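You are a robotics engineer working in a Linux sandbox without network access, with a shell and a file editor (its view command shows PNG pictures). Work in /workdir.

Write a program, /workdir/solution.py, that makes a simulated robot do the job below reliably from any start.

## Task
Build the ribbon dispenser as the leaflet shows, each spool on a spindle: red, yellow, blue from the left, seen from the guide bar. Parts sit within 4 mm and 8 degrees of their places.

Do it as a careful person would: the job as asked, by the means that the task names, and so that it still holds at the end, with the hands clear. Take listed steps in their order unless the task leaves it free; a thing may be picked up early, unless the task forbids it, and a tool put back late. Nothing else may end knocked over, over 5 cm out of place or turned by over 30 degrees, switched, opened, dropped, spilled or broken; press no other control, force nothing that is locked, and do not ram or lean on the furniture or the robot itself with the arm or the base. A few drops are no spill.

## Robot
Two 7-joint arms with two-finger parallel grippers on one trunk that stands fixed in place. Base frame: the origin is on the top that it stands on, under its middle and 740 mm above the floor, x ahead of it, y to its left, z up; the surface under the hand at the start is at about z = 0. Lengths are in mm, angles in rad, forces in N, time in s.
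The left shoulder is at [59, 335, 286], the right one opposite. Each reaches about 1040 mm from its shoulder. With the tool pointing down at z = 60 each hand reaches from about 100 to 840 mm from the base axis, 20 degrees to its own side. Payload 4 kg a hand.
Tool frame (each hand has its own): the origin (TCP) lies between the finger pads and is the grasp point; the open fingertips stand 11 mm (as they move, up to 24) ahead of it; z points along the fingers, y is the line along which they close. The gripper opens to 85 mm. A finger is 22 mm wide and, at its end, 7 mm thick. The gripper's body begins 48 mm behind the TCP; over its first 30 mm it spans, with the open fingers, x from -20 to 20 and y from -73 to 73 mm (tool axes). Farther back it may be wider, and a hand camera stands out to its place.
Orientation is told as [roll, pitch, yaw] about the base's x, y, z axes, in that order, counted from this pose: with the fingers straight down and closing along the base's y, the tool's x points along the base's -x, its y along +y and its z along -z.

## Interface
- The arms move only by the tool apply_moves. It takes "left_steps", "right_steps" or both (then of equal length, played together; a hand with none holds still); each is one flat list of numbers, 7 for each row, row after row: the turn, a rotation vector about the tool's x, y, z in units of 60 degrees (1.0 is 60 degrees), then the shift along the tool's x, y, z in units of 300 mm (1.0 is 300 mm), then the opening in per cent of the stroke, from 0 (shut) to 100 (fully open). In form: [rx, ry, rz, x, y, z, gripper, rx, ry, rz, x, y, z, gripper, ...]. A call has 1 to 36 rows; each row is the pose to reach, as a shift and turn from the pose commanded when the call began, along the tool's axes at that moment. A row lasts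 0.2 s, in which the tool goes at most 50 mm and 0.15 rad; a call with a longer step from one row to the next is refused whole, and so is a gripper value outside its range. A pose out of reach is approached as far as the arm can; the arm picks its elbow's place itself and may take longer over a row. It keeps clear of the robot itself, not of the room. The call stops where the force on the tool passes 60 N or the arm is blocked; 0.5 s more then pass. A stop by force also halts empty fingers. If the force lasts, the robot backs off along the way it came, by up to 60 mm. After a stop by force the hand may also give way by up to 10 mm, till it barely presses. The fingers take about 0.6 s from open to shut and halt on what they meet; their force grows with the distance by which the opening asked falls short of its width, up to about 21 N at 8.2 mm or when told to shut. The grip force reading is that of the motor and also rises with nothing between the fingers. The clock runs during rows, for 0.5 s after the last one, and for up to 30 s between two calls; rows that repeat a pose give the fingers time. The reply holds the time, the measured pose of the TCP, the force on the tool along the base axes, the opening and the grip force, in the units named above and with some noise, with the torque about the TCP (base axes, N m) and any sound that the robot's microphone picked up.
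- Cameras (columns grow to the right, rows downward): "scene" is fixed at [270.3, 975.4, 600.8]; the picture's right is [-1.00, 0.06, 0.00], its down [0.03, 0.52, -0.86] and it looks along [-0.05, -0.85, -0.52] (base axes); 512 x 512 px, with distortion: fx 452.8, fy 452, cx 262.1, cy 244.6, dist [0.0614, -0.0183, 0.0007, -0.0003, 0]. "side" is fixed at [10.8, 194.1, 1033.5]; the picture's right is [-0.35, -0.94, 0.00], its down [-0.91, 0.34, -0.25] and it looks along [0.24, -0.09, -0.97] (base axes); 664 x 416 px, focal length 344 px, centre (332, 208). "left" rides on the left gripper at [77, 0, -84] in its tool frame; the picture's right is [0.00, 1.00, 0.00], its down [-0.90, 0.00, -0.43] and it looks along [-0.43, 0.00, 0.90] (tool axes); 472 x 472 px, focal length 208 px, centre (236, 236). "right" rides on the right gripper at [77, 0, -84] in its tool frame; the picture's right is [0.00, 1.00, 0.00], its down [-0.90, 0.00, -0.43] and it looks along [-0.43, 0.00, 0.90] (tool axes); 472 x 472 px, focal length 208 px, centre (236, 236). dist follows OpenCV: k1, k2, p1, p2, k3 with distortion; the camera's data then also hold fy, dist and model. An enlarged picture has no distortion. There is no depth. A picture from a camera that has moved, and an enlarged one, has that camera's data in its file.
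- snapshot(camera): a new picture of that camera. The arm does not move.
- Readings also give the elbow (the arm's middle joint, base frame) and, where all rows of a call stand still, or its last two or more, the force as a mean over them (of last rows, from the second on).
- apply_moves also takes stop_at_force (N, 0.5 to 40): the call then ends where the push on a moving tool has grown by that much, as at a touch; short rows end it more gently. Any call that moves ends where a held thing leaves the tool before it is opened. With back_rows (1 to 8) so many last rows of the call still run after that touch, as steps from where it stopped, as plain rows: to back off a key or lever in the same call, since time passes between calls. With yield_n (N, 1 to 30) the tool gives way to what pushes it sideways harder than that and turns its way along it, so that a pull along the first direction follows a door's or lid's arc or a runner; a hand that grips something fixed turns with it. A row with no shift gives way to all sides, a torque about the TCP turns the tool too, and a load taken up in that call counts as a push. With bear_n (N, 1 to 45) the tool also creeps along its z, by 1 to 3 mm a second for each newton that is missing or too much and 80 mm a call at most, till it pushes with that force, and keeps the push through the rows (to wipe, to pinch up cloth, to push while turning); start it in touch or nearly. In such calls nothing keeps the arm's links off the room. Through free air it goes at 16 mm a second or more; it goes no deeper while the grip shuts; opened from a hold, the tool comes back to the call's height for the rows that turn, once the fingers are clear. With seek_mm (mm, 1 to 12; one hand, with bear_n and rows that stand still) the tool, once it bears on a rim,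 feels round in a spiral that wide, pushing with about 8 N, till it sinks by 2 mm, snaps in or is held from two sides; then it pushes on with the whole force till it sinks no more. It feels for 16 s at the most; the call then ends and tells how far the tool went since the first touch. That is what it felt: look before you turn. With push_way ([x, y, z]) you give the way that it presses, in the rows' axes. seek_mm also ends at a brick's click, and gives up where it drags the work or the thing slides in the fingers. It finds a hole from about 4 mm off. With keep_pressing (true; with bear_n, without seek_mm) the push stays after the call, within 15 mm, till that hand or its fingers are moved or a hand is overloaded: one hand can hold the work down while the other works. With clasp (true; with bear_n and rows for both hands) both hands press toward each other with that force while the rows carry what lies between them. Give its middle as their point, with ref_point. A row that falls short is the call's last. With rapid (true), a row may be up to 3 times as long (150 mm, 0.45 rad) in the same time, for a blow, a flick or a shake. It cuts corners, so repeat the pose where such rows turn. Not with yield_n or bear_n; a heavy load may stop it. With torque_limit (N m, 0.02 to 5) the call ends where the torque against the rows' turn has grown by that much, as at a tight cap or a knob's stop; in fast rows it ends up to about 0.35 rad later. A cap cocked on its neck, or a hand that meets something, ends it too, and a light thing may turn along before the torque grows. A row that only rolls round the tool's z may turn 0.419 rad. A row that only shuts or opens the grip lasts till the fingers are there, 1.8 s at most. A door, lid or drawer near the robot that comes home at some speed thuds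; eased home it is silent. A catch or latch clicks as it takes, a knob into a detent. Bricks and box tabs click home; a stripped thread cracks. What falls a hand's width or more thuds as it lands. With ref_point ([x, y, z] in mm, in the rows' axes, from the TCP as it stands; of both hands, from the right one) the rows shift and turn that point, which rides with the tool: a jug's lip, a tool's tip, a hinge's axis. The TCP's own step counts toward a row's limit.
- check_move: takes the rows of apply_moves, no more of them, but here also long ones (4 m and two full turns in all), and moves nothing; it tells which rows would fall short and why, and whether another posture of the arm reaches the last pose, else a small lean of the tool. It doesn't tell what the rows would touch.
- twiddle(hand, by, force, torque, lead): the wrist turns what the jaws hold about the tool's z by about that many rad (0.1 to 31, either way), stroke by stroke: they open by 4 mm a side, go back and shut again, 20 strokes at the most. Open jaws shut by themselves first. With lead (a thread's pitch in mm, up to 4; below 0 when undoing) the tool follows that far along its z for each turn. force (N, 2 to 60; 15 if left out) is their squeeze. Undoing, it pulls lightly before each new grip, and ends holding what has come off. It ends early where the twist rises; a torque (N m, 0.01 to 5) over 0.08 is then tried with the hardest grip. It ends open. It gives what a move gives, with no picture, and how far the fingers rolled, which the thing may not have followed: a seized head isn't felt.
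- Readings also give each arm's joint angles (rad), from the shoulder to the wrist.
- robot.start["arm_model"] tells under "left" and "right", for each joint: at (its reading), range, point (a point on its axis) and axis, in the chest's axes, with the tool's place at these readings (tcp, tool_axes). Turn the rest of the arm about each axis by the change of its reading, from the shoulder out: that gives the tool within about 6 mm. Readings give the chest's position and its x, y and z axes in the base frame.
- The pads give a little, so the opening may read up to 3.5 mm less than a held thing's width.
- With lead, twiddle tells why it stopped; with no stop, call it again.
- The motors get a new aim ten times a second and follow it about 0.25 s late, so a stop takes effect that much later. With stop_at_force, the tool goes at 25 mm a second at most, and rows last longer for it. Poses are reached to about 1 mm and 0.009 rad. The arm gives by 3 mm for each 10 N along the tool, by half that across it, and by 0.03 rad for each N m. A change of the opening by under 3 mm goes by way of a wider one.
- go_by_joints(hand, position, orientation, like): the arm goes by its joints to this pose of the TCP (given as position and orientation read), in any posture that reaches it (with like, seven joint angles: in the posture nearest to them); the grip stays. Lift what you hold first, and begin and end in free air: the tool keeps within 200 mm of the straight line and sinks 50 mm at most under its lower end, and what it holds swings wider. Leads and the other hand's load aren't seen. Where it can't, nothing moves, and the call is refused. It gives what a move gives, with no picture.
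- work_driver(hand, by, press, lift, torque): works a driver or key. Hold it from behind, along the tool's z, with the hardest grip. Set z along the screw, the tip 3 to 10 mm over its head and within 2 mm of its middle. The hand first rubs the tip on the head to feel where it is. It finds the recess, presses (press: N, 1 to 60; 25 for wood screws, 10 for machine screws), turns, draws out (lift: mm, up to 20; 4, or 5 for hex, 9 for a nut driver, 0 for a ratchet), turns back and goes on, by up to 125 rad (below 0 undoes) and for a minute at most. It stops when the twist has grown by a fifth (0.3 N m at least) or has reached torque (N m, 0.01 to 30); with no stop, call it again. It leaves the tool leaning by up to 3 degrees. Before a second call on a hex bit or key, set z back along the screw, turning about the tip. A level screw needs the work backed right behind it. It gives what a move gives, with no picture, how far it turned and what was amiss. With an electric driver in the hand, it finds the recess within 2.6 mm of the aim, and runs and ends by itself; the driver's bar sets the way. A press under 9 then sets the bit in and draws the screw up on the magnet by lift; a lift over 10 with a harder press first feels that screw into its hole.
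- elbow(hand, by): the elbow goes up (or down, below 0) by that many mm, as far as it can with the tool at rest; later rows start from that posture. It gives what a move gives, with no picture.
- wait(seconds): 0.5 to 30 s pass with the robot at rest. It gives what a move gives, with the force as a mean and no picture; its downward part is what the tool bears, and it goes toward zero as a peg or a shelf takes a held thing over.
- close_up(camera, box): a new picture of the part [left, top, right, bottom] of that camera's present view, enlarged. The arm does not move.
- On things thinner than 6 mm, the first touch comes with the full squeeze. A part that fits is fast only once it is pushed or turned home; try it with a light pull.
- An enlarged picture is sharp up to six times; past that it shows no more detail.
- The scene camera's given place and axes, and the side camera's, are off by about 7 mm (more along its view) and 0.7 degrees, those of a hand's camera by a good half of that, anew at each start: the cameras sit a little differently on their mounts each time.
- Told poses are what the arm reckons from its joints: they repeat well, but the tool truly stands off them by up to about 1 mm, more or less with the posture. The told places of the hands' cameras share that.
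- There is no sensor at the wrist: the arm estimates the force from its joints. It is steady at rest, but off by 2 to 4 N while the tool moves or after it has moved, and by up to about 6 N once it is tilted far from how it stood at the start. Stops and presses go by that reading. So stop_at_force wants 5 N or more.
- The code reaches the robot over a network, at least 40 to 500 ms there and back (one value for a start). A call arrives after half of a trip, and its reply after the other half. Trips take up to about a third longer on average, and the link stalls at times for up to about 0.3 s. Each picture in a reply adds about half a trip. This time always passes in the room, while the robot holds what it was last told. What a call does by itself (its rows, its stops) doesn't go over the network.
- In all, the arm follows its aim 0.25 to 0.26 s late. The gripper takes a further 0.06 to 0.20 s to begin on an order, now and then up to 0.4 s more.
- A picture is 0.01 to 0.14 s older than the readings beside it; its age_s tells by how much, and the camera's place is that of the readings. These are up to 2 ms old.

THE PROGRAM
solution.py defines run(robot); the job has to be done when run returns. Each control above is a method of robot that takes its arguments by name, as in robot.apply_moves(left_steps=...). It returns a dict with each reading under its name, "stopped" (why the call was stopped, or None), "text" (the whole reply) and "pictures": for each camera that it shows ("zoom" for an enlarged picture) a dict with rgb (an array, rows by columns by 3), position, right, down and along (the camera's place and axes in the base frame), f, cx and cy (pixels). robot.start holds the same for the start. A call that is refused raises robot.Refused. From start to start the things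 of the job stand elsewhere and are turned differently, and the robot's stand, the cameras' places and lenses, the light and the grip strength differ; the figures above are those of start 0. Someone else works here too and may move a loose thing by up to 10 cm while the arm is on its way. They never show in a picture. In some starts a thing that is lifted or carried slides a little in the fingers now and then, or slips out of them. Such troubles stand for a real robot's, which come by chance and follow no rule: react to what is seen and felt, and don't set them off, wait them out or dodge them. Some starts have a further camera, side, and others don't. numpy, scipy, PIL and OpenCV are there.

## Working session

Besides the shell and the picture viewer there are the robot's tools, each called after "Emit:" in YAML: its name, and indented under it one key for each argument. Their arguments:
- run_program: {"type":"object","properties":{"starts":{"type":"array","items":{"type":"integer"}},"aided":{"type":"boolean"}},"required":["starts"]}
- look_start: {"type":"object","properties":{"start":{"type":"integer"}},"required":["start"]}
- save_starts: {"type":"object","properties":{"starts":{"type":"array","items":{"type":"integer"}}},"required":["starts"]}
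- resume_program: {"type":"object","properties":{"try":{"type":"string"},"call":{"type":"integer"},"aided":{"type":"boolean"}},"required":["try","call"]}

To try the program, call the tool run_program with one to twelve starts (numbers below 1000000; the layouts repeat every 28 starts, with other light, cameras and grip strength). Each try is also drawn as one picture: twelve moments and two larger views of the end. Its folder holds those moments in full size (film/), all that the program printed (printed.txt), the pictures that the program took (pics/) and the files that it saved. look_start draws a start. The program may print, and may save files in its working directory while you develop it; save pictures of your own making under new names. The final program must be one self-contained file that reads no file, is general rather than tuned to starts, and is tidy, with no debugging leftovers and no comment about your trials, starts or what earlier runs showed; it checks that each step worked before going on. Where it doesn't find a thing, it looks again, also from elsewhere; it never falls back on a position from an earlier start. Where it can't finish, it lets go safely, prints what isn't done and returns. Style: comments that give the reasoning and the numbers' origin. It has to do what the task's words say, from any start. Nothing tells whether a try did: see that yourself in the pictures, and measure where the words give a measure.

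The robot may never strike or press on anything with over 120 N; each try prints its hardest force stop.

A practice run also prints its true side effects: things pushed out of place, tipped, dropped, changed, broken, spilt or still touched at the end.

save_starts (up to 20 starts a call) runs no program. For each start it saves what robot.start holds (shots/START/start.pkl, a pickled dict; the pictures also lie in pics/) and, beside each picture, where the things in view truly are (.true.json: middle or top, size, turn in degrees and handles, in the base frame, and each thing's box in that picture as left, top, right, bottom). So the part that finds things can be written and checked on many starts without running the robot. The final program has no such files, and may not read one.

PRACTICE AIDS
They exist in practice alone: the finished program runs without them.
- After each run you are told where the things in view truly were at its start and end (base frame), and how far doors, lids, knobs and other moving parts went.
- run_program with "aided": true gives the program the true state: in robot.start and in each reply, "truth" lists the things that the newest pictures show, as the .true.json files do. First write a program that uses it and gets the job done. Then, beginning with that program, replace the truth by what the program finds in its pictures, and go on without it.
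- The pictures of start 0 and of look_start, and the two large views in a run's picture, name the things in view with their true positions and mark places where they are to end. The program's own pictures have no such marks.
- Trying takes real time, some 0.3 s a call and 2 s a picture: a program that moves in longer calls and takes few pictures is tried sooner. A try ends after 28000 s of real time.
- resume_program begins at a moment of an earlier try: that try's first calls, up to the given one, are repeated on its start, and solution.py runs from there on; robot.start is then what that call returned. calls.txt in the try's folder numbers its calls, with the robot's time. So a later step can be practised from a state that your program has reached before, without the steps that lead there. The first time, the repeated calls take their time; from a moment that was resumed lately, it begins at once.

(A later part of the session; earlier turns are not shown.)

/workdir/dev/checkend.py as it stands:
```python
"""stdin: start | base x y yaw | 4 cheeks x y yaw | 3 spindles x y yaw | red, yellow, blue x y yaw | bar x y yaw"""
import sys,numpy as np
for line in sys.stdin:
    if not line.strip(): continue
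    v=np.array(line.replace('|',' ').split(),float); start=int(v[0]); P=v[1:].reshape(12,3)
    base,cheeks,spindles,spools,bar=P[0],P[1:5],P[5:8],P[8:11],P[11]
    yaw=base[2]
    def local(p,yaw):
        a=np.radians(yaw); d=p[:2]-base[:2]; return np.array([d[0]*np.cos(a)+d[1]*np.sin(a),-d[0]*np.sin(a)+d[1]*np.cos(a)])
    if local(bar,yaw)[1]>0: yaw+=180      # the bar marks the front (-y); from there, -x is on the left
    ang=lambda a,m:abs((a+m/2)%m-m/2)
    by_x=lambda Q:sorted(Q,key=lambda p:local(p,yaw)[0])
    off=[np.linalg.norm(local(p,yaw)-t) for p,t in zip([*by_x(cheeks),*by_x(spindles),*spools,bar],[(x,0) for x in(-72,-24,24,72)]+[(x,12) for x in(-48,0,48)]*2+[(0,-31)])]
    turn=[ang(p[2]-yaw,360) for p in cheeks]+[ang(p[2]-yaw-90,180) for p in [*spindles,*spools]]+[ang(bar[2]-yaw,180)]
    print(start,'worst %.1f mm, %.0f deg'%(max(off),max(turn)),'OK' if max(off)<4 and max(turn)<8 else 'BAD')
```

View /workdir/runs/028_start1414/film.png

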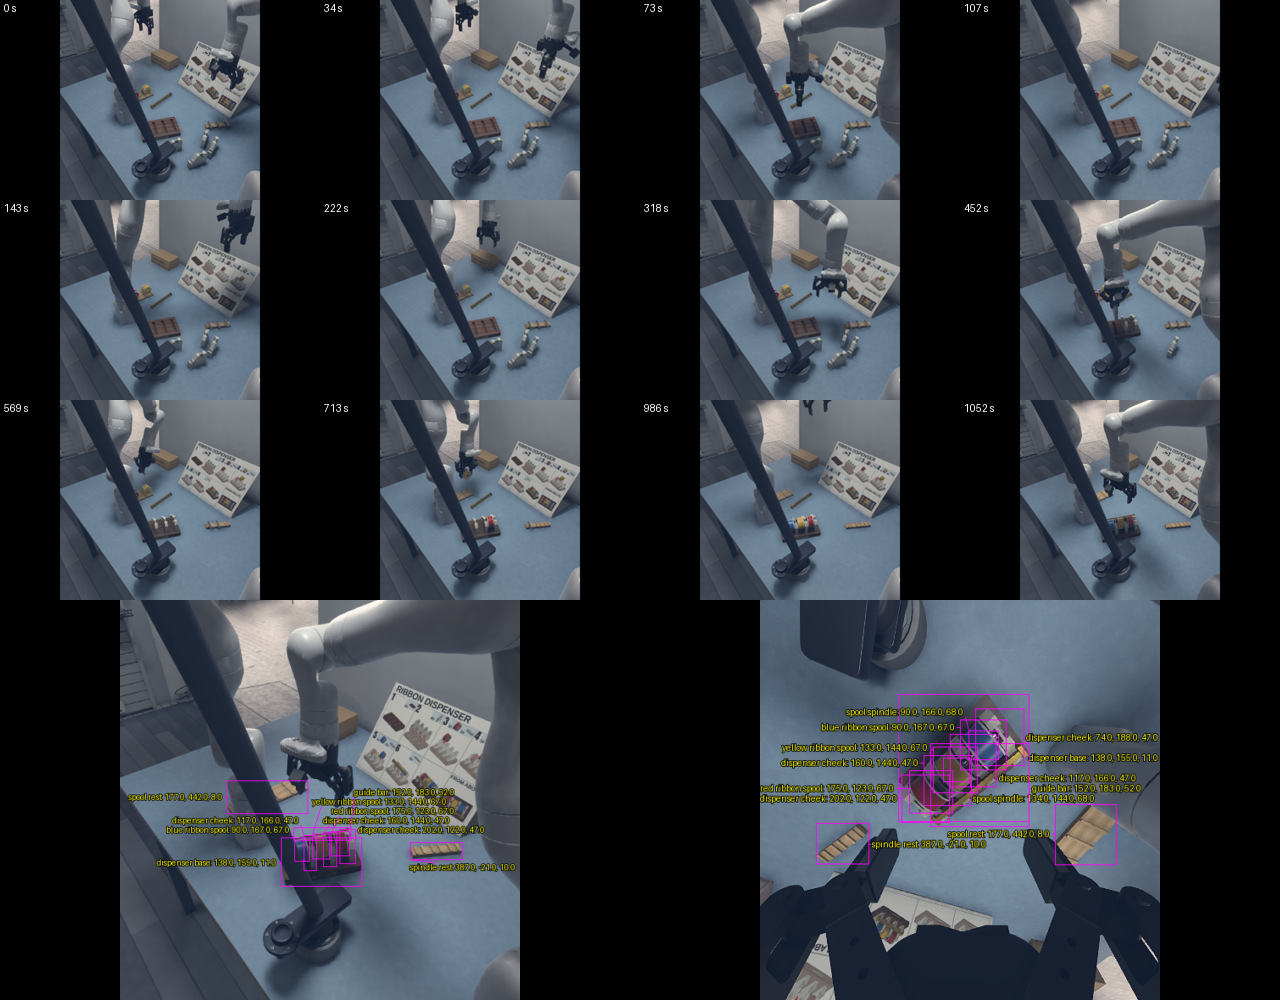

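Emit:
run_program:
  starts: [1428,1429,1430,1431,1432,1433,1434,1435,1436,1437,1438,1442]

```text
start 1428: the program ran to its end; ended at 728 s after 333 calls; force stops 0; side effects: none; picture: runs/029_start1428/film.png
truly, at the start (base frame, mm): dispenser base middle [359.0, 312.0, 11.0], turned -42.0 degrees; dispenser cheek middle [217.0, 195.0, 37.0], turned -146.0 degrees; dispenser cheek middle [123.0, 62.0, 37.0], turned 58.0 degrees; dispenser cheek middle [88.0, 186.0, 37.0], turned -104.0 degrees; dispenser cheek middle [84.0, -106.0, 37.0], turned -103.0 degrees; spool spindle middle [235.0, -71.0, 20.0], turned 135.0 degrees; red ribbon spool middle [525.0, 352.0, 38.0], turned 132.0 degrees; spool spindle middle [266.0, -102.0, 20.0], turned -44.0 degrees; yellow ribbon spool middle [584.0, 287.0, 38.0], turned 132.0 degrees; spool spindle middle [299.0, -134.0, 20.0], turned 136.0 degrees; blue ribbon spool middle [465.0, 417.0, 38.0], turned 132.0 degrees; guide bar middle [356.0, 78.0, 10.0], turned 74.0 degrees; leaflet middle [556.0, 24.0, 133.0], turned -131.0 degrees; spool rest middle [523.0, 354.0, 8.0], turned -138.0 degrees; spindle rest middle [267.0, -102.0, 10.0], turned -135.0 degrees
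truly, at the end (base frame, mm): dispenser base middle [359.0, 312.0, 11.0], turned -42.0 degrees; dispenser cheek middle [413.0, 263.0, 47.0], turned 138.0 degrees; dispenser cheek middle [377.0, 295.0, 47.0], turned 138.0 degrees; dispenser cheek middle [306.0, 360.0, 47.0], turned 138.0 degrees; dispenser cheek middle [342.0, 328.0, 47.0], turned 138.0 degrees; spool spindle middle [316.0, 335.0, 68.0], turned 48.0 degrees; red ribbon spool middle [386.0, 271.0, 67.0], turned 48.0 degrees; spool spindle middle [351.0, 302.0, 68.0], turned -132.0 degrees; yellow ribbon spool middle [352.0, 302.0, 67.0], turned 48.0 degrees; spool spindle middle [386.0, 270.0, 68.0], turned 48.0 degrees; blue ribbon spool middle [316.0, 335.0, 67.0], turned -132.0 degrees; guide bar middle [380.0, 335.0, 52.0], turned 138.0 degrees; spool rest middle [523.0, 354.0, 8.0], turned -138.0 degrees; leaflet middle [556.0, 24.0, 133.0], turned -131.0 degrees
The dispenser is built.

start 1429: the program ran to its end; ended at 708 s after 356 calls; force stops 0; side effects: none; picture: runs/029_start1429/film.png
truly, at the start (base frame, mm): dispenser base middle [256.0, 277.0, 11.0], turned 116.0 degrees; dispenser cheek middle [124.0, 48.0, 37.0], turned -96.0 degrees; dispenser cheek middle [96.0, -51.0, 37.0], turned 66.0 degrees; dispenser cheek middle [248.0, -74.0, 37.0], turned -88.0 degrees; dispenser cheek middle [138.0, -119.0, 37.0], turned -111.0 degrees; spool spindle middle [345.0, -62.0, 20.0], turned -165.0 degrees; red ribbon spool middle [304.0, 474.0, 38.0], turned -175.0 degrees; spool spindle middle [387.0, -50.0, 20.0], turned 16.0 degrees; yellow ribbon spool middle [392.0, 482.0, 38.0], turned -175.0 degrees; spool spindle middle [432.0, -39.0, 20.0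], turned -164.0 degrees; blue ribbon spool middle [216.0, 467.0, 38.0], turned -175.0 degrees; guide bar middle [424.0, 282.0, 10.0], turned -92.0 degrees; spindle rest middle [388.0, -50.0, 10.0], turned -75.0 degrees; ribbon carton middle [610.0, 650.0, 40.0], turned -87.0 degrees; spool rest middle [302.0, 474.0, 8.0], turned -85.0 degrees; leaflet middle [578.0, 255.0, 133.0], turned -91.0 degrees
truly, at the end (base frame, mm): dispenser base middle [256.0, 277.0, 11.0], turned 116.0 degrees; dispenser cheek middle [224.0, 341.0, 47.0], turned 116.0 degrees; dispenser cheek middle [266.0, 256.0, 47.0], turned 116.0 degrees; dispenser cheek middle [245.0, 298.0, 47.0], turned 116.0 degrees; dispenser cheek middle [288.0, 213.0, 47.0], turned 116.0 degrees; spool spindle middle [224.0, 315.0, 68.0], turned -153.0 degrees; red ribbon spool middle [266.0, 228.0, 67.0], turned 26.0 degrees; spool spindle middle [245.0, 272.0, 68.0], turned -154.0 degrees; yellow ribbon spool middle [245.0, 273.0, 67.0], turned -154.0 degrees; spool spindle middle [266.0, 229.0, 68.0], turned -154.0 degrees; blue ribbon spool middle [223.0, 316.0, 67.0], turned -153.0 degrees; guide bar middle [283.0, 291.0, 52.0], turned 116.0 degrees; spool rest middle [302.0, 474.0, 8.0], turned -85.0 degrees; leaflet middle [578.0, 255.0, 133.0], turned -91.0 degrees; spindle rest middle [387.0, -51.0, 10.0], turned -75.0 degrees
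Trouble: the spindle does not go into the red spool.
Trouble: the bar has slid in the fingers.
The dispenser is built.

start 1430: the program ran to its end; ended at 861 s after 416 calls; force stops 0; side effects: none; picture: runs/029_start1430/film.png
truly, at the start (base frame, mm): dispenser base middle [191.0, -174.0, 11.0], turned 17.0 degrees; dispenser cheek middle [350.0, -380.0, 37.0], turned -46.0 degrees; dispenser cheek middle [399.0, -399.0, 37.0], turned 147.0 degrees; dispenser cheek middle [568.0, -338.0, 37.0], turned -69.0 degrees; dispenser cheek middle [516.0, -448.0, 37.0], turned -27.0 degrees; spool spindle middle [474.0, -230.0, 20.0], turned -169.0 degrees; red ribbon spool middle [96.0, -48.0, 38.0], turned -131.0 degrees; spool spindle middle [517.0, -222.0, 20.0], turned 12.0 degrees; yellow ribbon spool middle [154.0, 18.0, 38.0], turned -131.0 degrees; spool spindle middle [563.0, -213.0, 20.0], turned -168.0 degrees; blue ribbon spool middle [38.0, -114.0, 38.0], turned -131.0 degrees; guide bar middle [435.0, -164.0, 10.0], turned 46.0 degrees; leaflet middle [558.0, 58.0, 133.0], turned -43.0 degrees; spindle rest middle [518.0, -222.0, 10.0], turned -79.0 degrees; spool rest middle [95.0, -50.0, 8.0], turned -41.0 degrees
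truly, at the end (base frame, mm): dispenser base middle [191.0, -174.0, 11.0], turned 17.0 degrees; dispenser cheek middle [168.0, -181.0, 47.0], turned 17.0 degrees; dispenser cheek middle [122.0, -195.0, 47.0], turned 17.0 degrees; dispenser cheek middle [260.0, -154.0, 47.0], turned 17.0 degrees; dispenser cheek middle [214.0, -167.0, 47.0], turned 17.0 degrees; spool spindle middle [187.0, -162.0, 68.0], turned 107.0 degrees; red ribbon spool middle [141.0, -176.0, 67.0], turned 107.0 degrees; spool spindle middle [233.0, -149.0, 68.0], turned -73.0 degrees; yellow ribbon spool middle [187.0, -162.0, 67.0], turned -73.0 degrees; spool spindle middle [141.0, -176.0, 68.0], turned 107.0 degrees; blue ribbon spool middle [233.0, -149.0, 67.0], turned -73.0 degrees; guide bar middle [200.0, -204.0, 52.0], turned -163.0 degrees; spool rest middle [95.0, -49.0, 8.0], turned -41.0 degrees; spindle rest middle [517.0, -222.0, 10.0], turned -79.0 degrees; leaflet middle [558.0, 58.0, 133.0], turned -43.0 degrees
Trouble: the spindle has slid in the fingers.
Trouble: the bar is not where it should be.
The dispenser is built.

start 1431: the program ran to its end; ended at 694 s after 343 calls; force stops 0; side effects: none; picture: runs/029_start1431/film.png
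truly, at the start (base frame, mm): dispenser base middle [316.0, 54.0, 11.0], turned 166.0 degrees; dispenser cheek middle [172.0, 15.0, 37.0], turned -162.0 degrees; dispenser cheek middle [101.0, 147.0, 37.0], turned -36.0 degrees; dispenser cheek middle [90.0, 38.0, 37.0], turned 155.0 degrees; dispenser cheek middle [27.0, 152.0, 37.0], turned 174.0 degrees; spool spindle middle [170.0, -71.0, 20.0], turned 109.0 degrees; red ribbon spool middle [553.0, 61.0, 38.0], turned 116.0 degrees; spool spindle middle [185.0, -113.0, 20.0], turned -70.0 degrees; yellow ribbon spool middle [591.0, -18.0, 38.0], turned 116.0 degrees; spool spindle middle [200.0, -156.0, 20.0], turned 110.0 degrees; blue ribbon spool middle [514.0, 140.0, 38.0], turned 116.0 degrees; guide bar middle [343.0, -142.0, 10.0], turned -27.0 degrees; leaflet middle [450.0, -334.0, 133.0], turned -177.0 degrees; spool rest middle [552.0, 63.0, 8.0], turned -154.0 degrees; spindle rest middle [185.0, -113.0, 10.0], turned -161.0 degrees
truly, at the end (base frame, mm): dispenser base middle [316.0, 54.0, 11.0], turned 166.0 degrees; dispenser cheek middle [386.0, 37.0, 47.0], turned 167.0 degrees; dispenser cheek middle [293.0, 59.0, 47.0], turned 166.0 degrees; dispenser cheek middle [339.0, 48.0, 47.0], turned 166.0 degrees; dispenser cheek middle [246.0, 71.0, 47.0], turned 166.0 degrees; spool spindle middle [359.0, 31.0, 68.0], turned 77.0 degrees; red ribbon spool middle [359.0, 31.0, 67.0], turned 77.0 degrees; spool spindle middle [313.0, 42.0, 68.0], turned -104.0 degrees; yellow ribbon spool middle [313.0, 42.0, 67.0], turned -104.0 degrees; spool spindle middle [266.0, 53.0, 68.0], turned -104.0 degrees; blue ribbon spool middle [266.0, 53.0, 67.0], turned 76.0 degrees; guide bar middle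 [323.0, 84.0, 52.0], turned 166.0 degrees; spindle rest middle [185.0, -114.0, 10.0], turned -161.0 degrees; spool rest middle [552.0, 63.0, 8.0], turned -154.0 degrees; leaflet middle [450.0, -334.0, 133.0], turned -177.0 degrees
Trouble: the bar has slid in the fingers.
Trouble: the bar has slid in the fingers.
The dispenser is built.

start 1432: the program ran to its end; ended at 691 s after 362 calls; force stops 0; side effects: none; picture: runs/029_start1432/film.png
truly, at the start (base frame, mm): dispenser base middle [237.0, 245.0, 11.0], turned -173.0 degrees; dispenser cheek middle [214.0, -36.0, 37.0], turned -101.0 degrees; dispenser cheek middle [146.0, -92.0, 37.0], turned 114.0 degrees; dispenser cheek middle [281.0, -133.0, 37.0], turned -75.0 degrees; dispenser cheek middle [122.0, -217.0, 37.0], turned -83.0 degrees; spool spindle middle [238.0, 17.0, 20.0], turned -169.0 degrees; red ribbon spool middle [250.0, 395.0, 38.0], turned 167.0 degrees; spool spindle middle [281.0, 26.0, 20.0], turned 12.0 degrees; yellow ribbon spool middle [335.0, 376.0, 38.0], turned 167.0 degrees; spool spindle middle [326.0, 35.0, 20.0], turned -168.0 degrees; blue ribbon spool middle [164.0, 415.0, 38.0], turned 167.0 degrees; guide bar middle [392.0, 97.0, 10.0], turned -101.0 degrees; spindle rest middle [281.0, 26.0, 10.0], turned -79.0 degrees; leaflet middle [557.0, 234.0, 133.0], turned -91.0 degrees; ribbon carton middle [660.0, 600.0, 40.0], turned -87.0 degrees; spool rest middle [247.0, 396.0, 8.0], turned -103.0 degrees
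truly, at the end (base frame, mm): dispenser base middle [237.0, 245.0, 11.0], turned -173.0 degrees; dispenser cheek middle [261.0, 248.0, 47.0], turned -173.0 degrees; dispenser cheek middle [213.0, 242.0, 47.0], turned -173.0 degrees; dispenser cheek middle [165.0, 236.0, 47.0], turned -173.0 degrees; dispenser cheek middle [309.0, 254.0, 47.0], turned -173.0 degrees; spool spindle middle [191.0, 227.0, 68.0], turned -83.0 degrees; red ribbon spool middle [286.0, 239.0, 67.0], turned -82.0 degrees; spool spindle middle [239.0, 232.0, 68.0], turned 97.0 degrees; yellow ribbon spool middle [238.0, 232.0, 67.0], turned 97.0 degrees; spool spindle middle [286.0, 239.0, 68.0], turned 98.0 degrees; blue ribbon spool middle [191.0, 227.0, 67.0], turned 97.0 degrees; guide bar middle [233.0, 276.0, 52.0], turned 7.0 degrees; spool rest middle [248.0, 396.0, 8.0], turned -103.0 degrees; spindle rest middle [282.0, 26.0, 10.0], turned -79.0 degrees; leaflet middle [557.0, 234.0, 133.0], turned -91.0 degrees
Trouble: the right arm on its way: the cheek has left the fingers.
Trouble: the spindle has slid in the fingers.
The dispenser is built.

start 1433: the program ran to its end; ended at 836 s after 371 calls; force stops 0; side effects: none; picture: runs/029_start1433/film.png
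truly, at the start (base frame, mm): dispenser base middle [181.0, 239.0, 11.0], turned -132.0 degrees; dispenser cheek middle [79.0, 118.0, 37.0], turned -133.0 degrees; dispenser cheek middle [33.0, 99.0, 37.0], turned 59.0 degrees; dispenser cheek middle [92.0, -126.0, 37.0], turned -159.0 degrees; dispenser cheek middle [18.0, -155.0, 37.0], turned -117.0 degrees; spool spindle middle [133.0, -58.0, 20.0], turned 171.0 degrees; red ribbon spool middle [432.0, 322.0, 38.0], turned 156.0 degrees; spool spindle middle [176.0, -65.0, 20.0], turned -8.0 degrees; yellow ribbon spool middle [512.0, 287.0, 38.0], turned 156.0 degrees; spool spindle middle [222.0, -72.0, 20.0], turned 172.0 degrees; blue ribbon spool middle [351.0, 358.0, 38.0], turned 156.0 degrees; guide bar middle [322.0, 42.0, 10.0], turned 66.0 degrees; leaflet middle [526.0, -95.0, 133.0], turned -134.0 degrees; spindle rest middle [177.0, -65.0, 10.0], turned -99.0 degrees; spool rest middle [430.0, 323.0, 8.0], turned -114.0 degrees
truly, at the end (base frame, mm): dispenser base middle [181.0, 239.0, 11.0], turned -132.0 degrees; dispenser cheek middle [132.0, 185.0, 47.0], turned 48.0 degrees; dispenser cheek middle [229.0, 293.0, 47.0], turned 48.0 degrees; dispenser cheek middle [196.0, 257.0, 47.0], turned 48.0 degrees; dispenser cheek middle [164.0, 221.0, 47.0], turned 48.0 degrees; spool spindle middle [203.0, 283.0, 68.0], turned 138.0 degrees; red ribbon spool middle [138.0, 211.0, 67.0], turned 138.0 degrees; spool spindle middle [139.0, 211.0, 68.0], turned 139.0 degrees; yellow ribbon spool middle [171.0, 248.0, 67.0], turned 138.0 degrees; spool spindle middle [171.0, 247.0, 68.0], turned 138.0 degrees; blue ribbon spool middle [203.0, 283.0, 67.0], turned 138.0 degrees; guide bar middle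 [203.0, 218.0, 52.0], turned 48.0 degrees; spool rest middle [430.0, 323.0, 8.0], turned -114.0 degrees; spindle rest middle [177.0, -65.0, 10.0], turned -99.0 degrees
Trouble: the cheek has slid in the fingers.
Trouble: drawing back: the cheek has left the fingers.
The dispenser is built.

start 1434: the program ran to its end; ended at 635 s after 326 calls; force stops 0; side effects: none; picture: runs/029_start1434/film.png
truly, at the start (base frame, mm): dispenser base middle [415.0, 25.0, 11.0], turned 2.0 degrees; dispenser cheek middle [239.0, -6.0, 37.0], turned 169.0 degrees; dispenser cheek middle [227.0, 125.0, 37.0], turned -26.0 degrees; dispenser cheek middle [111.0, 160.0, 37.0], turned 157.0 degrees; dispenser cheek middle [-8.0, 170.0, 37.0], turned 162.0 degrees; spool spindle middle [172.0, -74.0, 20.0], turned 59.0 degrees; red ribbon spool middle [610.0, 17.0, 38.0], turned 96.0 degrees; spool spindle middle [150.0, -112.0, 20.0], turned -119.0 degrees; yellow ribbon spool middle [619.0, -70.0, 38.0], turned 96.0 degrees; spool spindle middle [126.0, -152.0, 20.0], turned 60.0 degrees; blue ribbon spool middle [602.0, 105.0, 38.0], turned 96.0 degrees; guide bar middle [382.0, -157.0, 10.0], turned -155.0 degrees; leaflet middle [435.0, -330.0, 133.0], turned 176.0 degrees; spool rest middle [610.0, 20.0, 8.0], turned -174.0 degrees; spindle rest middle [149.0, -113.0, 10.0], turned 149.0 degrees
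truly, at the end (base frame, mm): dispenser base middle [415.0, 25.0, 11.0], turned 2.0 degrees; dispenser cheek middle [343.0, 22.0, 47.0], turned 2.0 degrees; dispenser cheek middle [391.0, 24.0, 47.0], turned 2.0 degrees; dispenser cheek middle [439.0, 26.0, 47.0], turned 2.0 degrees; dispenser cheek middle [487.0, 27.0, 47.0], turned 2.0 degrees; spool spindle middle [367.0, 35.0, 68.0], turned -88.0 degrees; red ribbon spool middle [366.0, 35.0, 67.0], turned -88.0 degrees; spool spindle middle [415.0, 37.0, 68.0], turned -88.0 degrees; yellow ribbon spool middle [415.0, 37.0, 67.0], turned 92.0 degrees; spool spindle middle [463.0, 39.0, 68.0], turned -88.0 degrees; blue ribbon spool middle [463.0, 38.0, 67.0], turned -88.0 degrees; guide bar middle [417.0, -6.0, 52.0], turned 2.0 degrees; spool rest middle [610.0, 20.0, 8.0], turned -174.0 degrees; spindle rest middle [149.0, -114.0, 10.0], turned 149.0 degrees; leaflet middle [435.0, -330.0, 133.0], turned 176.0 degrees
The dispenser is built.

start 1435: the program ran to its end; ended at 722 s after 355 calls; force stops 0; side effects: none; picture: runs/029_start1435/film.png
truly, at the start (base frame, mm): dispenser base middle [254.0, -6.0, 11.0], turned 56.0 degrees; dispenser cheek middle [128.0, -212.0, 37.0], turned -100.0 degrees; dispenser cheek middle [141.0, -160.0, 37.0], turned 69.0 degrees; dispenser cheek middle [215.0, -289.0, 37.0], turned -110.0 degrees; dispenser cheek middle [367.0, -414.0, 37.0], turned -117.0 degrees; spool spindle middle [337.0, -250.0, 20.0], turned 160.0 degrees; red ribbon spool middle [239.0, 228.0, 38.0], turned -157.0 degrees; spool spindle middle [378.0, -265.0, 20.0], turned -19.0 degrees; yellow ribbon spool middle [320.0, 262.0, 38.0], turned -157.0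 degrees; spool spindle middle [422.0, -281.0, 20.0], turned 161.0 degrees; blue ribbon spool middle [158.0, 194.0, 38.0], turned -157.0 degrees; guide bar middle [417.0, -121.0, 10.0], turned -104.0 degrees; leaflet middle [626.0, -14.0, 133.0], turned -93.0 degrees; bow carton middle [660.0, -480.0, 55.0], turned -98.0 degrees; spindle rest middle [379.0, -265.0, 10.0], turned -110.0 degrees; spool rest middle [237.0, 227.0, 8.0], turned -67.0 degrees
truly, at the end (base frame, mm): dispenser base middle [254.0, -7.0, 11.0], turned 56.0 degrees; dispenser cheek middle [240.0, -27.0, 47.0], turned 56.0 degrees; dispenser cheek middle [268.0, 13.0, 47.0], turned 56.0 degrees; dispenser cheek middle [214.0, -66.0, 47.0], turned 56.0 degrees; dispenser cheek middle [294.0, 53.0, 47.0], turned 56.0 degrees; spool spindle middle [217.0, -39.0, 68.0], turned -34.0 degrees; red ribbon spool middle [216.0, -40.0, 67.0], turned -34.0 degrees; spool spindle middle [244.0, 0.0, 68.0], turned -34.0 degrees; yellow ribbon spool middle [243.0, 0.0, 67.0], turned -34.0 degrees; spool spindle middle [271.0, 40.0, 68.0], turned -34.0 degrees; blue ribbon spool middle [271.0, 40.0, 67.0], turned -34.0 degrees; guide bar middle [279.0, -24.0, 52.0], turned 56.0 degrees; spool rest middle [237.0, 227.0, 8.0], turned -67.0 degrees; spindle rest middle [378.0, -265.0, 10.0], turned -110.0 degrees; leaflet middle [626.0, -14.0, 133.0], turned -93.0 degrees
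Trouble: the cheek does not go into its place.
Trouble: the cheek has slid in the fingers.
The dispenser is built.

start 1436: the program ran to its end; ended at 749 s after 363 calls; force stops 0; side effects: none; picture: runs/029_start1436/film.png
truly, at the start (base frame, mm): dispenser base middle [333.0, 64.0, 11.0], turned 111.0 degrees; dispenser cheek middle [189.0, 135.0, 37.0], turned 163.0 degrees; dispenser cheek middle [104.0, 150.0, 37.0], turned 21.0 degrees; dispenser cheek middle [193.0, 28.0, 37.0], turned -143.0 degrees; dispenser cheek middle [34.0, 179.0, 37.0], turned 161.0 degrees; spool spindle middle [171.0, -95.0, 20.0], turned 70.0 degrees; red ribbon spool middle [607.0, 32.0, 38.0], turned 120.0 degrees; spool spindle middle [156.0, -136.0, 20.0], turned -109.0 degrees; yellow ribbon spool middle [651.0, -44.0, 38.0], turned 120.0 degrees; spool spindle middle [140.0, -180.0, 20.0], turned 71.0 degrees; blue ribbon spool middle [564.0, 109.0, 38.0], turned 120.0 degrees; guide bar middle [325.0, -134.0, 10.0], turned 166.0 degrees; leaflet middle [460.0, -316.0, 133.0], turned 175.0 degrees; spool rest middle [606.0, 34.0, 8.0], turned -150.0 degrees; spindle rest middle [156.0, -137.0, 10.0], turned 160.0 degrees
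truly, at the end (base frame, mm): dispenser base middle [334.0, 64.0, 11.0], turned 111.0 degrees; dispenser cheek middle [308.0, 131.0, 47.0], turned -69.0 degrees; dispenser cheek middle [359.0, -4.0, 47.0], turned -69.0 degrees; dispenser cheek middle [342.0, 41.0, 47.0], turned -69.0 degrees; dispenser cheek middle [325.0, 86.0, 47.0], turned -69.0 degrees; spool spindle middle [327.0, 113.0, 68.0], turned -159.0 degrees; red ribbon spool middle [327.0, 114.0, 67.0], turned 21.0 degrees; spool spindle middle [362.0, 24.0, 68.0], turned -159.0 degrees; yellow ribbon spool middle [345.0, 68.0, 67.0], turned -159.0 degrees; spool spindle middle [345.0, 68.0, 68.0], turned 21.0 degrees; blue ribbon spool middle [362.0, 24.0, 67.0], turned -159.0 degrees; guide bar middle [305.0, 53.0, 52.0], turned 111.0 degrees; spindle rest middle [155.0, -138.0, 10.0], turned 160.0 degrees; spool rest middle [606.0, 34.0, 8.0], turned -150.0 degrees; leaflet middle [460.0, -316.0, 133.0], turned 175.0 degrees
Trouble: the cheek has slid in the fingers.
Trouble: the right arm on its way: the cheek has left the fingers.
Trouble: the yellow spool has slid in the fingers.
The dispenser is built.

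start 1437: the program ran to its end; ended at 616 s after 333 calls; force stops 0; side effects: none; picture: runs/029_start1437/film.png
truly, at the start (base frame, mm): dispenser base middle [231.0, 242.0, 11.0], turned 42.0 degrees; dispenser cheek middle [198.0, 6.0, 37.0], turned -79.0 degrees; dispenser cheek middle [306.0, 17.0, 37.0], turned 73.0 degrees; dispenser cheek middle [281.0, -98.0, 37.0], turned -91.0 degrees; dispenser cheek middle [165.0, -93.0, 37.0], turned -106.0 degrees; spool spindle middle [327.0, -44.0, 20.0], turned -175.0 degrees; red ribbon spool middle [289.0, 406.0, 38.0], turned -180.0 degrees; spool spindle middle [370.0, -40.0, 20.0], turned 7.0 degrees; yellow ribbon spool middle [377.0, 406.0, 38.0], turned -180.0 degrees; spool spindle middle [416.0, -35.0, 20.0], turned -173.0 degrees; blue ribbon spool middle [201.0, 405.0, 38.0], turned -180.0 degrees; guide bar middle [430.0, 123.0, 10.0], turned 94.0 degrees; spindle rest middle [371.0, -40.0, 10.0], turned -84.0 degrees; ribbon carton middle [610.0, 650.0, 40.0], turned -87.0 degrees; spool rest middle [287.0, 406.0, 8.0], turned -90.0 degrees; leaflet middle [577.0, 265.0, 133.0], turned -88.0 degrees
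truly, at the end (base frame, mm): dispenser base middle [231.0, 244.0, 11.0], turned 42.0 degrees; dispenser cheek middle [249.0, 260.0, 47.0], turned -138.0 degrees; dispenser cheek middle [284.0, 293.0, 47.0], turned -138.0 degrees; dispenser cheek middle [213.0, 228.0, 47.0], turned -137.0 degrees; dispenser cheek middle [178.0, 195.0, 47.0], turned -137.0 degrees; spool spindle middle [203.0, 203.0, 68.0], turned 133.0 degrees; red ribbon spool middle [274.0, 268.0, 67.0], turned 133.0 degrees; spool spindle middle [239.0, 236.0, 68.0], turned -48.0 degrees; yellow ribbon spool middle [239.0, 236.0, 67.0], turned 132.0 degrees; spool spindle middle [274.0, 268.0, 68.0], turned 133.0 degrees; blue ribbon spool middle [202.0, 202.0, 67.0], turned -48.0 degrees; guide bar middle [210.0, 267.0, 52.0], turned 43.0 degrees; spool rest middle [287.0, 406.0, 8.0], turned -90.0 degrees; leaflet middle [577.0, 265.0, 133.0], turned -88.0 degrees; spindle rest middle [371.0, -40.0, 10.0], turned -84.0 degrees
The dispenser is built.

start 1438: the program ran to its end; ended at 817 s after 392 calls; force stops 0; side effects: none; picture: runs/029_start1438/film.png
truly, at the start (base frame, mm): dispenser base middle [184.0, 169.0, 11.0], turned -10.0 degrees; dispenser cheek middle [180.0, 30.0, 37.0], turned -51.0 degrees; dispenser cheek middle [142.0, -50.0, 37.0], turned 86.0 degrees; dispenser cheek middle [212.0, -98.0, 37.0], turned -108.0 degrees; dispenser cheek middle [101.0, -125.0, 37.0], turned -64.0 degrees; spool spindle middle [290.0, -30.0, 20.0], turned -161.0 degrees; red ribbon spool middle [222.0, 482.0, 38.0], turned -160.0 degrees; spool spindle middle [331.0, -16.0, 20.0], turned 21.0 degrees; yellow ribbon spool middle [304.0, 512.0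, 38.0], turned -160.0 degrees; spool spindle middle [374.0, 0.0, 20.0], turned -160.0 degrees; blue ribbon spool middle [139.0, 451.0, 38.0], turned -160.0 degrees; guide bar middle [358.0, 131.0, 10.0], turned 100.0 degrees; leaflet middle [535.0, 292.0, 133.0], turned -94.0 degrees; spindle rest middle [331.0, -15.0, 10.0], turned -71.0 degrees; ribbon carton middle [610.0, 650.0, 40.0], turned -87.0 degrees; spool rest middle [220.0, 481.0, 8.0], turned -70.0 degrees
truly, at the end (base frame, mm): dispenser base middle [184.0, 169.0, 11.0], turned -10.0 degrees; dispenser cheek middle [207.0, 165.0, 47.0], turned 170.0 degrees; dispenser cheek middle [113.0, 181.0, 47.0], turned 170.0 degrees; dispenser cheek middle [160.0, 173.0, 47.0], turned 170.0 degrees; dispenser cheek middle [255.0, 157.0, 47.0], turned 170.0 degrees; spool spindle middle [229.0, 149.0, 68.0], turned 81.0 degrees; red ribbon spool middle [229.0, 149.0, 67.0], turned 81.0 degrees; spool spindle middle [182.0, 157.0, 68.0], turned 80.0 degrees; yellow ribbon spool middle [182.0, 157.0, 67.0], turned 80.0 degrees; spool spindle middle [134.0, 166.0, 68.0], turned -101.0 degrees; blue ribbon spool middle [134.0, 166.0, 67.0], turned 80.0 degrees; guide bar middle [189.0, 200.0, 52.0], turned 170.0 degrees; spindle rest middle [332.0, -15.0, 10.0], turned -71.0 degrees; spool rest middle [220.0, 481.0, 8.0], turned -70.0 degrees; leaflet middle [535.0, 292.0, 133.0], turned -94.0 degrees
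The dispenser is built.

start 1442: the program ran to its end; ended at 920 s after 420 calls; force stops 0; side effects: none; picture: runs/029_start1442/film.png
truly, at the start (base frame, mm): dispenser base middle [138.0, 155.0, 11.0], turned 153.0 degrees; dispenser cheek middle [107.0, 24.0, 37.0], turned -108.0 degrees; dispenser cheek middle [256.0, -37.0, 37.0], turned 113.0 degrees; dispenser cheek middle [240.0, -93.0, 37.0], turned -77.0 degrees; dispenser cheek middle [139.0, -89.0, 37.0], turned -109.0 degrees; spool spindle middle [350.0, 3.0, 20.0], turned 146.0 degrees; red ribbon spool middle [179.0, 442.0, 38.0], turned 175.0 degrees; spool spindle middle [386.0, -21.0, 20.0], turned -32.0 degrees; yellow ribbon spool middle [267.0, 434.0, 38.0], turned 175.0 degrees; spool spindle middle [425.0, -46.0, 20.0], turned 148.0 degrees; blue ribbon spool middle [92.0, 450.0, 38.0], turned 175.0 degrees; guide bar middle [293.0, 318.0, 10.0], turned 6.0 degrees; spindle rest middle [387.0, -21.0, 10.0], turned -123.0 degrees; ribbon carton middle [610.0, 650.0, 40.0], turned -87.0 degrees; leaflet middle [587.0, 174.0, 133.0], turned -92.0 degrees; bow carton middle [610.0, -230.0, 55.0], turned -98.0 degrees
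truly, at the end (base frame, mm): dispenser base middle [140.0, 157.0, 11.0], turned 153.0 degrees; dispenser cheek middle [205.0, 125.0, 47.0], turned 153.0 degrees; dispenser cheek middle [162.0, 147.0, 47.0], turned 153.0 degrees; dispenser cheek middle [76.0, 190.0, 47.0], turned 153.0 degrees; dispenser cheek middle [119.0, 168.0, 47.0], turned 153.0 degrees; spool spindle middle [92.0, 168.0, 68.0], turned 63.0 degrees; red ribbon spool middle [178.0, 125.0, 67.0], turned -117.0 degrees; spool spindle middle [136.0, 147.0, 68.0], turned 63.0 degrees; yellow ribbon spool middle [136.0, 147.0, 67.0], turned 63.0 degrees; spool spindle middle [178.0, 126.0, 68.0], turned 63.0 degrees; blue ribbon spool middle [91.0, 168.0, 67.0], turned -117.0 degrees; guide bar middle [154.0, 185.0, 52.0], turned 153.0 degrees; spool rest middle [177.0, 442.0, 8.0], turned -95.0 degrees; spindle rest middle [387.0, -21.0, 10.0], turned -123.0 degrees
Trouble: the cheek does not go into its place.
Trouble: the cheek has slid in the fingers.
The dispenser is built.
```

```bash
cd /workdir && python3 dev/checkend.py <<'E'
1428|359 312 -42|413 263 138 377 295 138 306 360 138 342 328 138|316 335 48 351 302 -132 386 270 48|386 271 48 352 302 48 316 335 -132|380 335 138
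1429|256 277 116|224 341 116 266 256 116 245 298 116 288 213 116|224 315 -153 245 272 -154 266 229 -154|266 228 26 245 273 -154 223 316 -153|283 291 116
1430|191 -174 17|168 -181 17 122 -195 17 260 -154 17 214 -167 17|187 -162 107 233 -149 -73 141 -176 107|141 -176 107 187 -162 -73 233 -149 -73|200 -204 -163
1431|316 54 166|386 37 167 293 59 166 339 48 166 246 71 166|359 31 77 313 42 -104 266 53 -104|359 31 77 313 42 -104 266 53 76|323 84 166
1432|237 245 -173|261 248 -173 213 242 -173 165 236 -173 309 254 -173|191 227 -83 239 232 97 286 239 98|286 239 -82 238 232 97 191 227 97|233 276 7
1433|181 239 -132|132 185 48 229 293 48 196 257 48 164 221 48|203 283 138 139 211 139 171 247 138|138 211 138 171 248 138 203 283 138|203 218 48
1434|415 25 2|343 22 2 391 24 2 439 26 2 487 27 2|367 35 -88 415 37 -88 463 39 -88|366 35 -88 415 37 92 463 38 -88|417 -6 2
1435|254 -7 56|240 -27 56 268 13 56 214 -66 56 294 53 56|217 -39 -34 244 0 -34 271 40 -34|216 -40 -34 243 0 -34 271 40 -34|279 -24 56
1436|334 64 111|308 131 -69 359 -4 -69 342 41 -69 325 86 -69|327 113 -159 362 24 -159 345 68 21|327 114 21 345 68 -159 362 24 -159|305 53 111
1437|231 244 42|249 260 -138 284 293 -138 213 228 -137 178 195 -137|203 203 133 239 236 -48 274 268 133|274 268 133 239 236 132 202 202 -48|210 267 43
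1438|184 169 -10|207 165 170 113 181 170 160 173 170 255 157 170|229 149 81 182 157 80 134 166 -101|229 149 81 182 157 80 134 166 80|189 200 170
1442|140 157 153|205 125 153 162 147 153 76 190 153 119 168 153|92 168 63 136 147 63 178 126 63|178 125 -117 136 147 63 91 168 -117|154 185 153
E
cmp solution.py /tmp/final_v23.py && echo "file unchanged"
echo "--- leftovers / file use:"; grep -n -i -E 'open\(|pickle|truth|note\(|#dev|\btrial|start [0-9]|earlier run|imwrite|\.save\(|np\.load|__import__' solution.py
echo "--- prints:"; grep -n 'print(' solution.py
echo "--- tries with drops / slides / any trouble:"
grep -l 'left the fingers' runs/02[89]_*/printed.txt | wc -l
grep -h 'left the fingers' runs/02[89]_*/printed.txt | wc -l
grep -l 'slid in the fingers' runs/02[89]_*/printed.txt | wc -l
grep -l 'Trouble' runs/02[89]_*/printed.txt | wc -l
grep -c 'is built' runs/02[89]_*/printed.txt | grep -c ':1'
cat runs/02[89]_*/printed.txt | sort | uniq -c | sort -rn
```

```text
1428 worst 1.5 mm, 0 deg OK
1429 worst 1.6 mm, 1 deg OK
1430 worst 1.1 mm, 0 deg OK
1431 worst 1.1 mm, 1 deg OK
1432 worst 1.2 mm, 1 deg OK
1433 worst 2.0 mm, 1 deg OK
1434 worst 0.9 mm, 0 deg OK
1435 worst 1.2 mm, 0 deg OK
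1436 worst 1.3 mm, 0 deg OK
1437 worst 1.7 mm, 1 deg OK
1438 worst 0.8 mm, 1 deg OK
1442 worst 1.6 mm, 0 deg OK
file unchanged
--- leftovers / file use:
--- prints:
2549:                print(f"Trouble: {trouble}.")
2577:        print("The dispenser is built.")
2580:        print(f"Not finished, as {trouble}; {builder.not_done()}.")
--- tries with drops / slides / any trouble:
7
10
14
14
21
     21 The dispenser is built.
     10 Trouble: the cheek has slid in the fingers.
      4 Trouble: the bar has slid in the fingers.
      4 Trouble: drawing back: the cheek has left the fingers.
      3 Trouble: the cheek does not go into its place.
      2 Trouble: the spindle has slid in the fingers.
      2 Trouble: the spindle does not go into the red spool.
      2 Trouble: the right arm on its way: the cheek has left the fingers.
      2 Trouble: the left arm on its way: the spindle has left the fingers.
      2 Trouble: the bar is not where it should be.
      1 Trouble: the yellow spool has slid in the fingers.
      1 Trouble: the left arm on its way: refused: it found no way there; nothing moved.
      1 Trouble: the blue spool is not where it should be.
      1 Trouble: the blue spool does not sit in the fingers as it should.
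      1 Trouble: drawing back: the spindle has left the fingers.
      1 Trouble: drawing back: the bar has left the fingers.
```

View /workdir/runs/029_start1436/film.png

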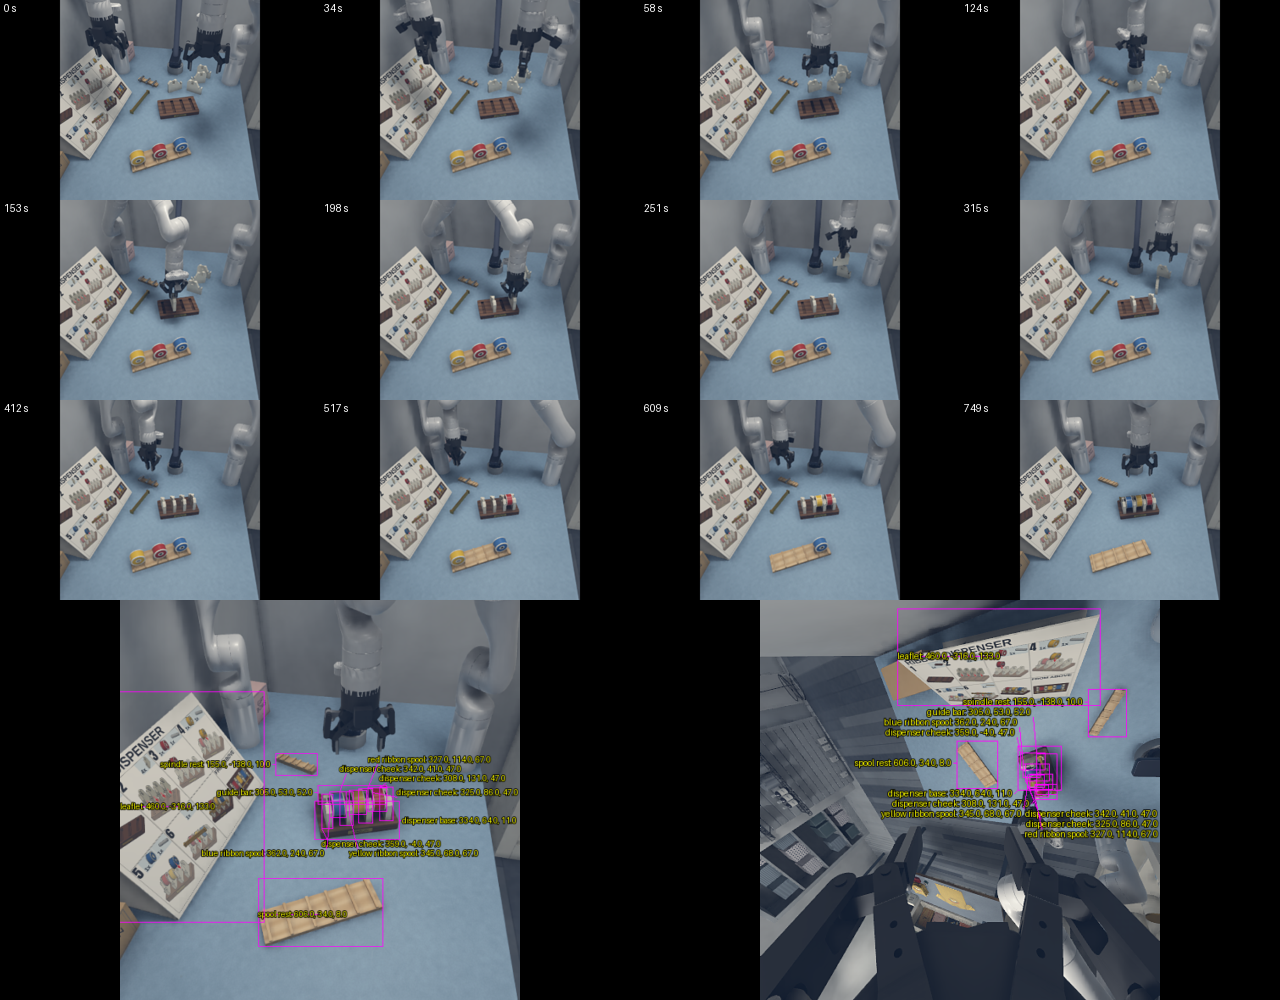

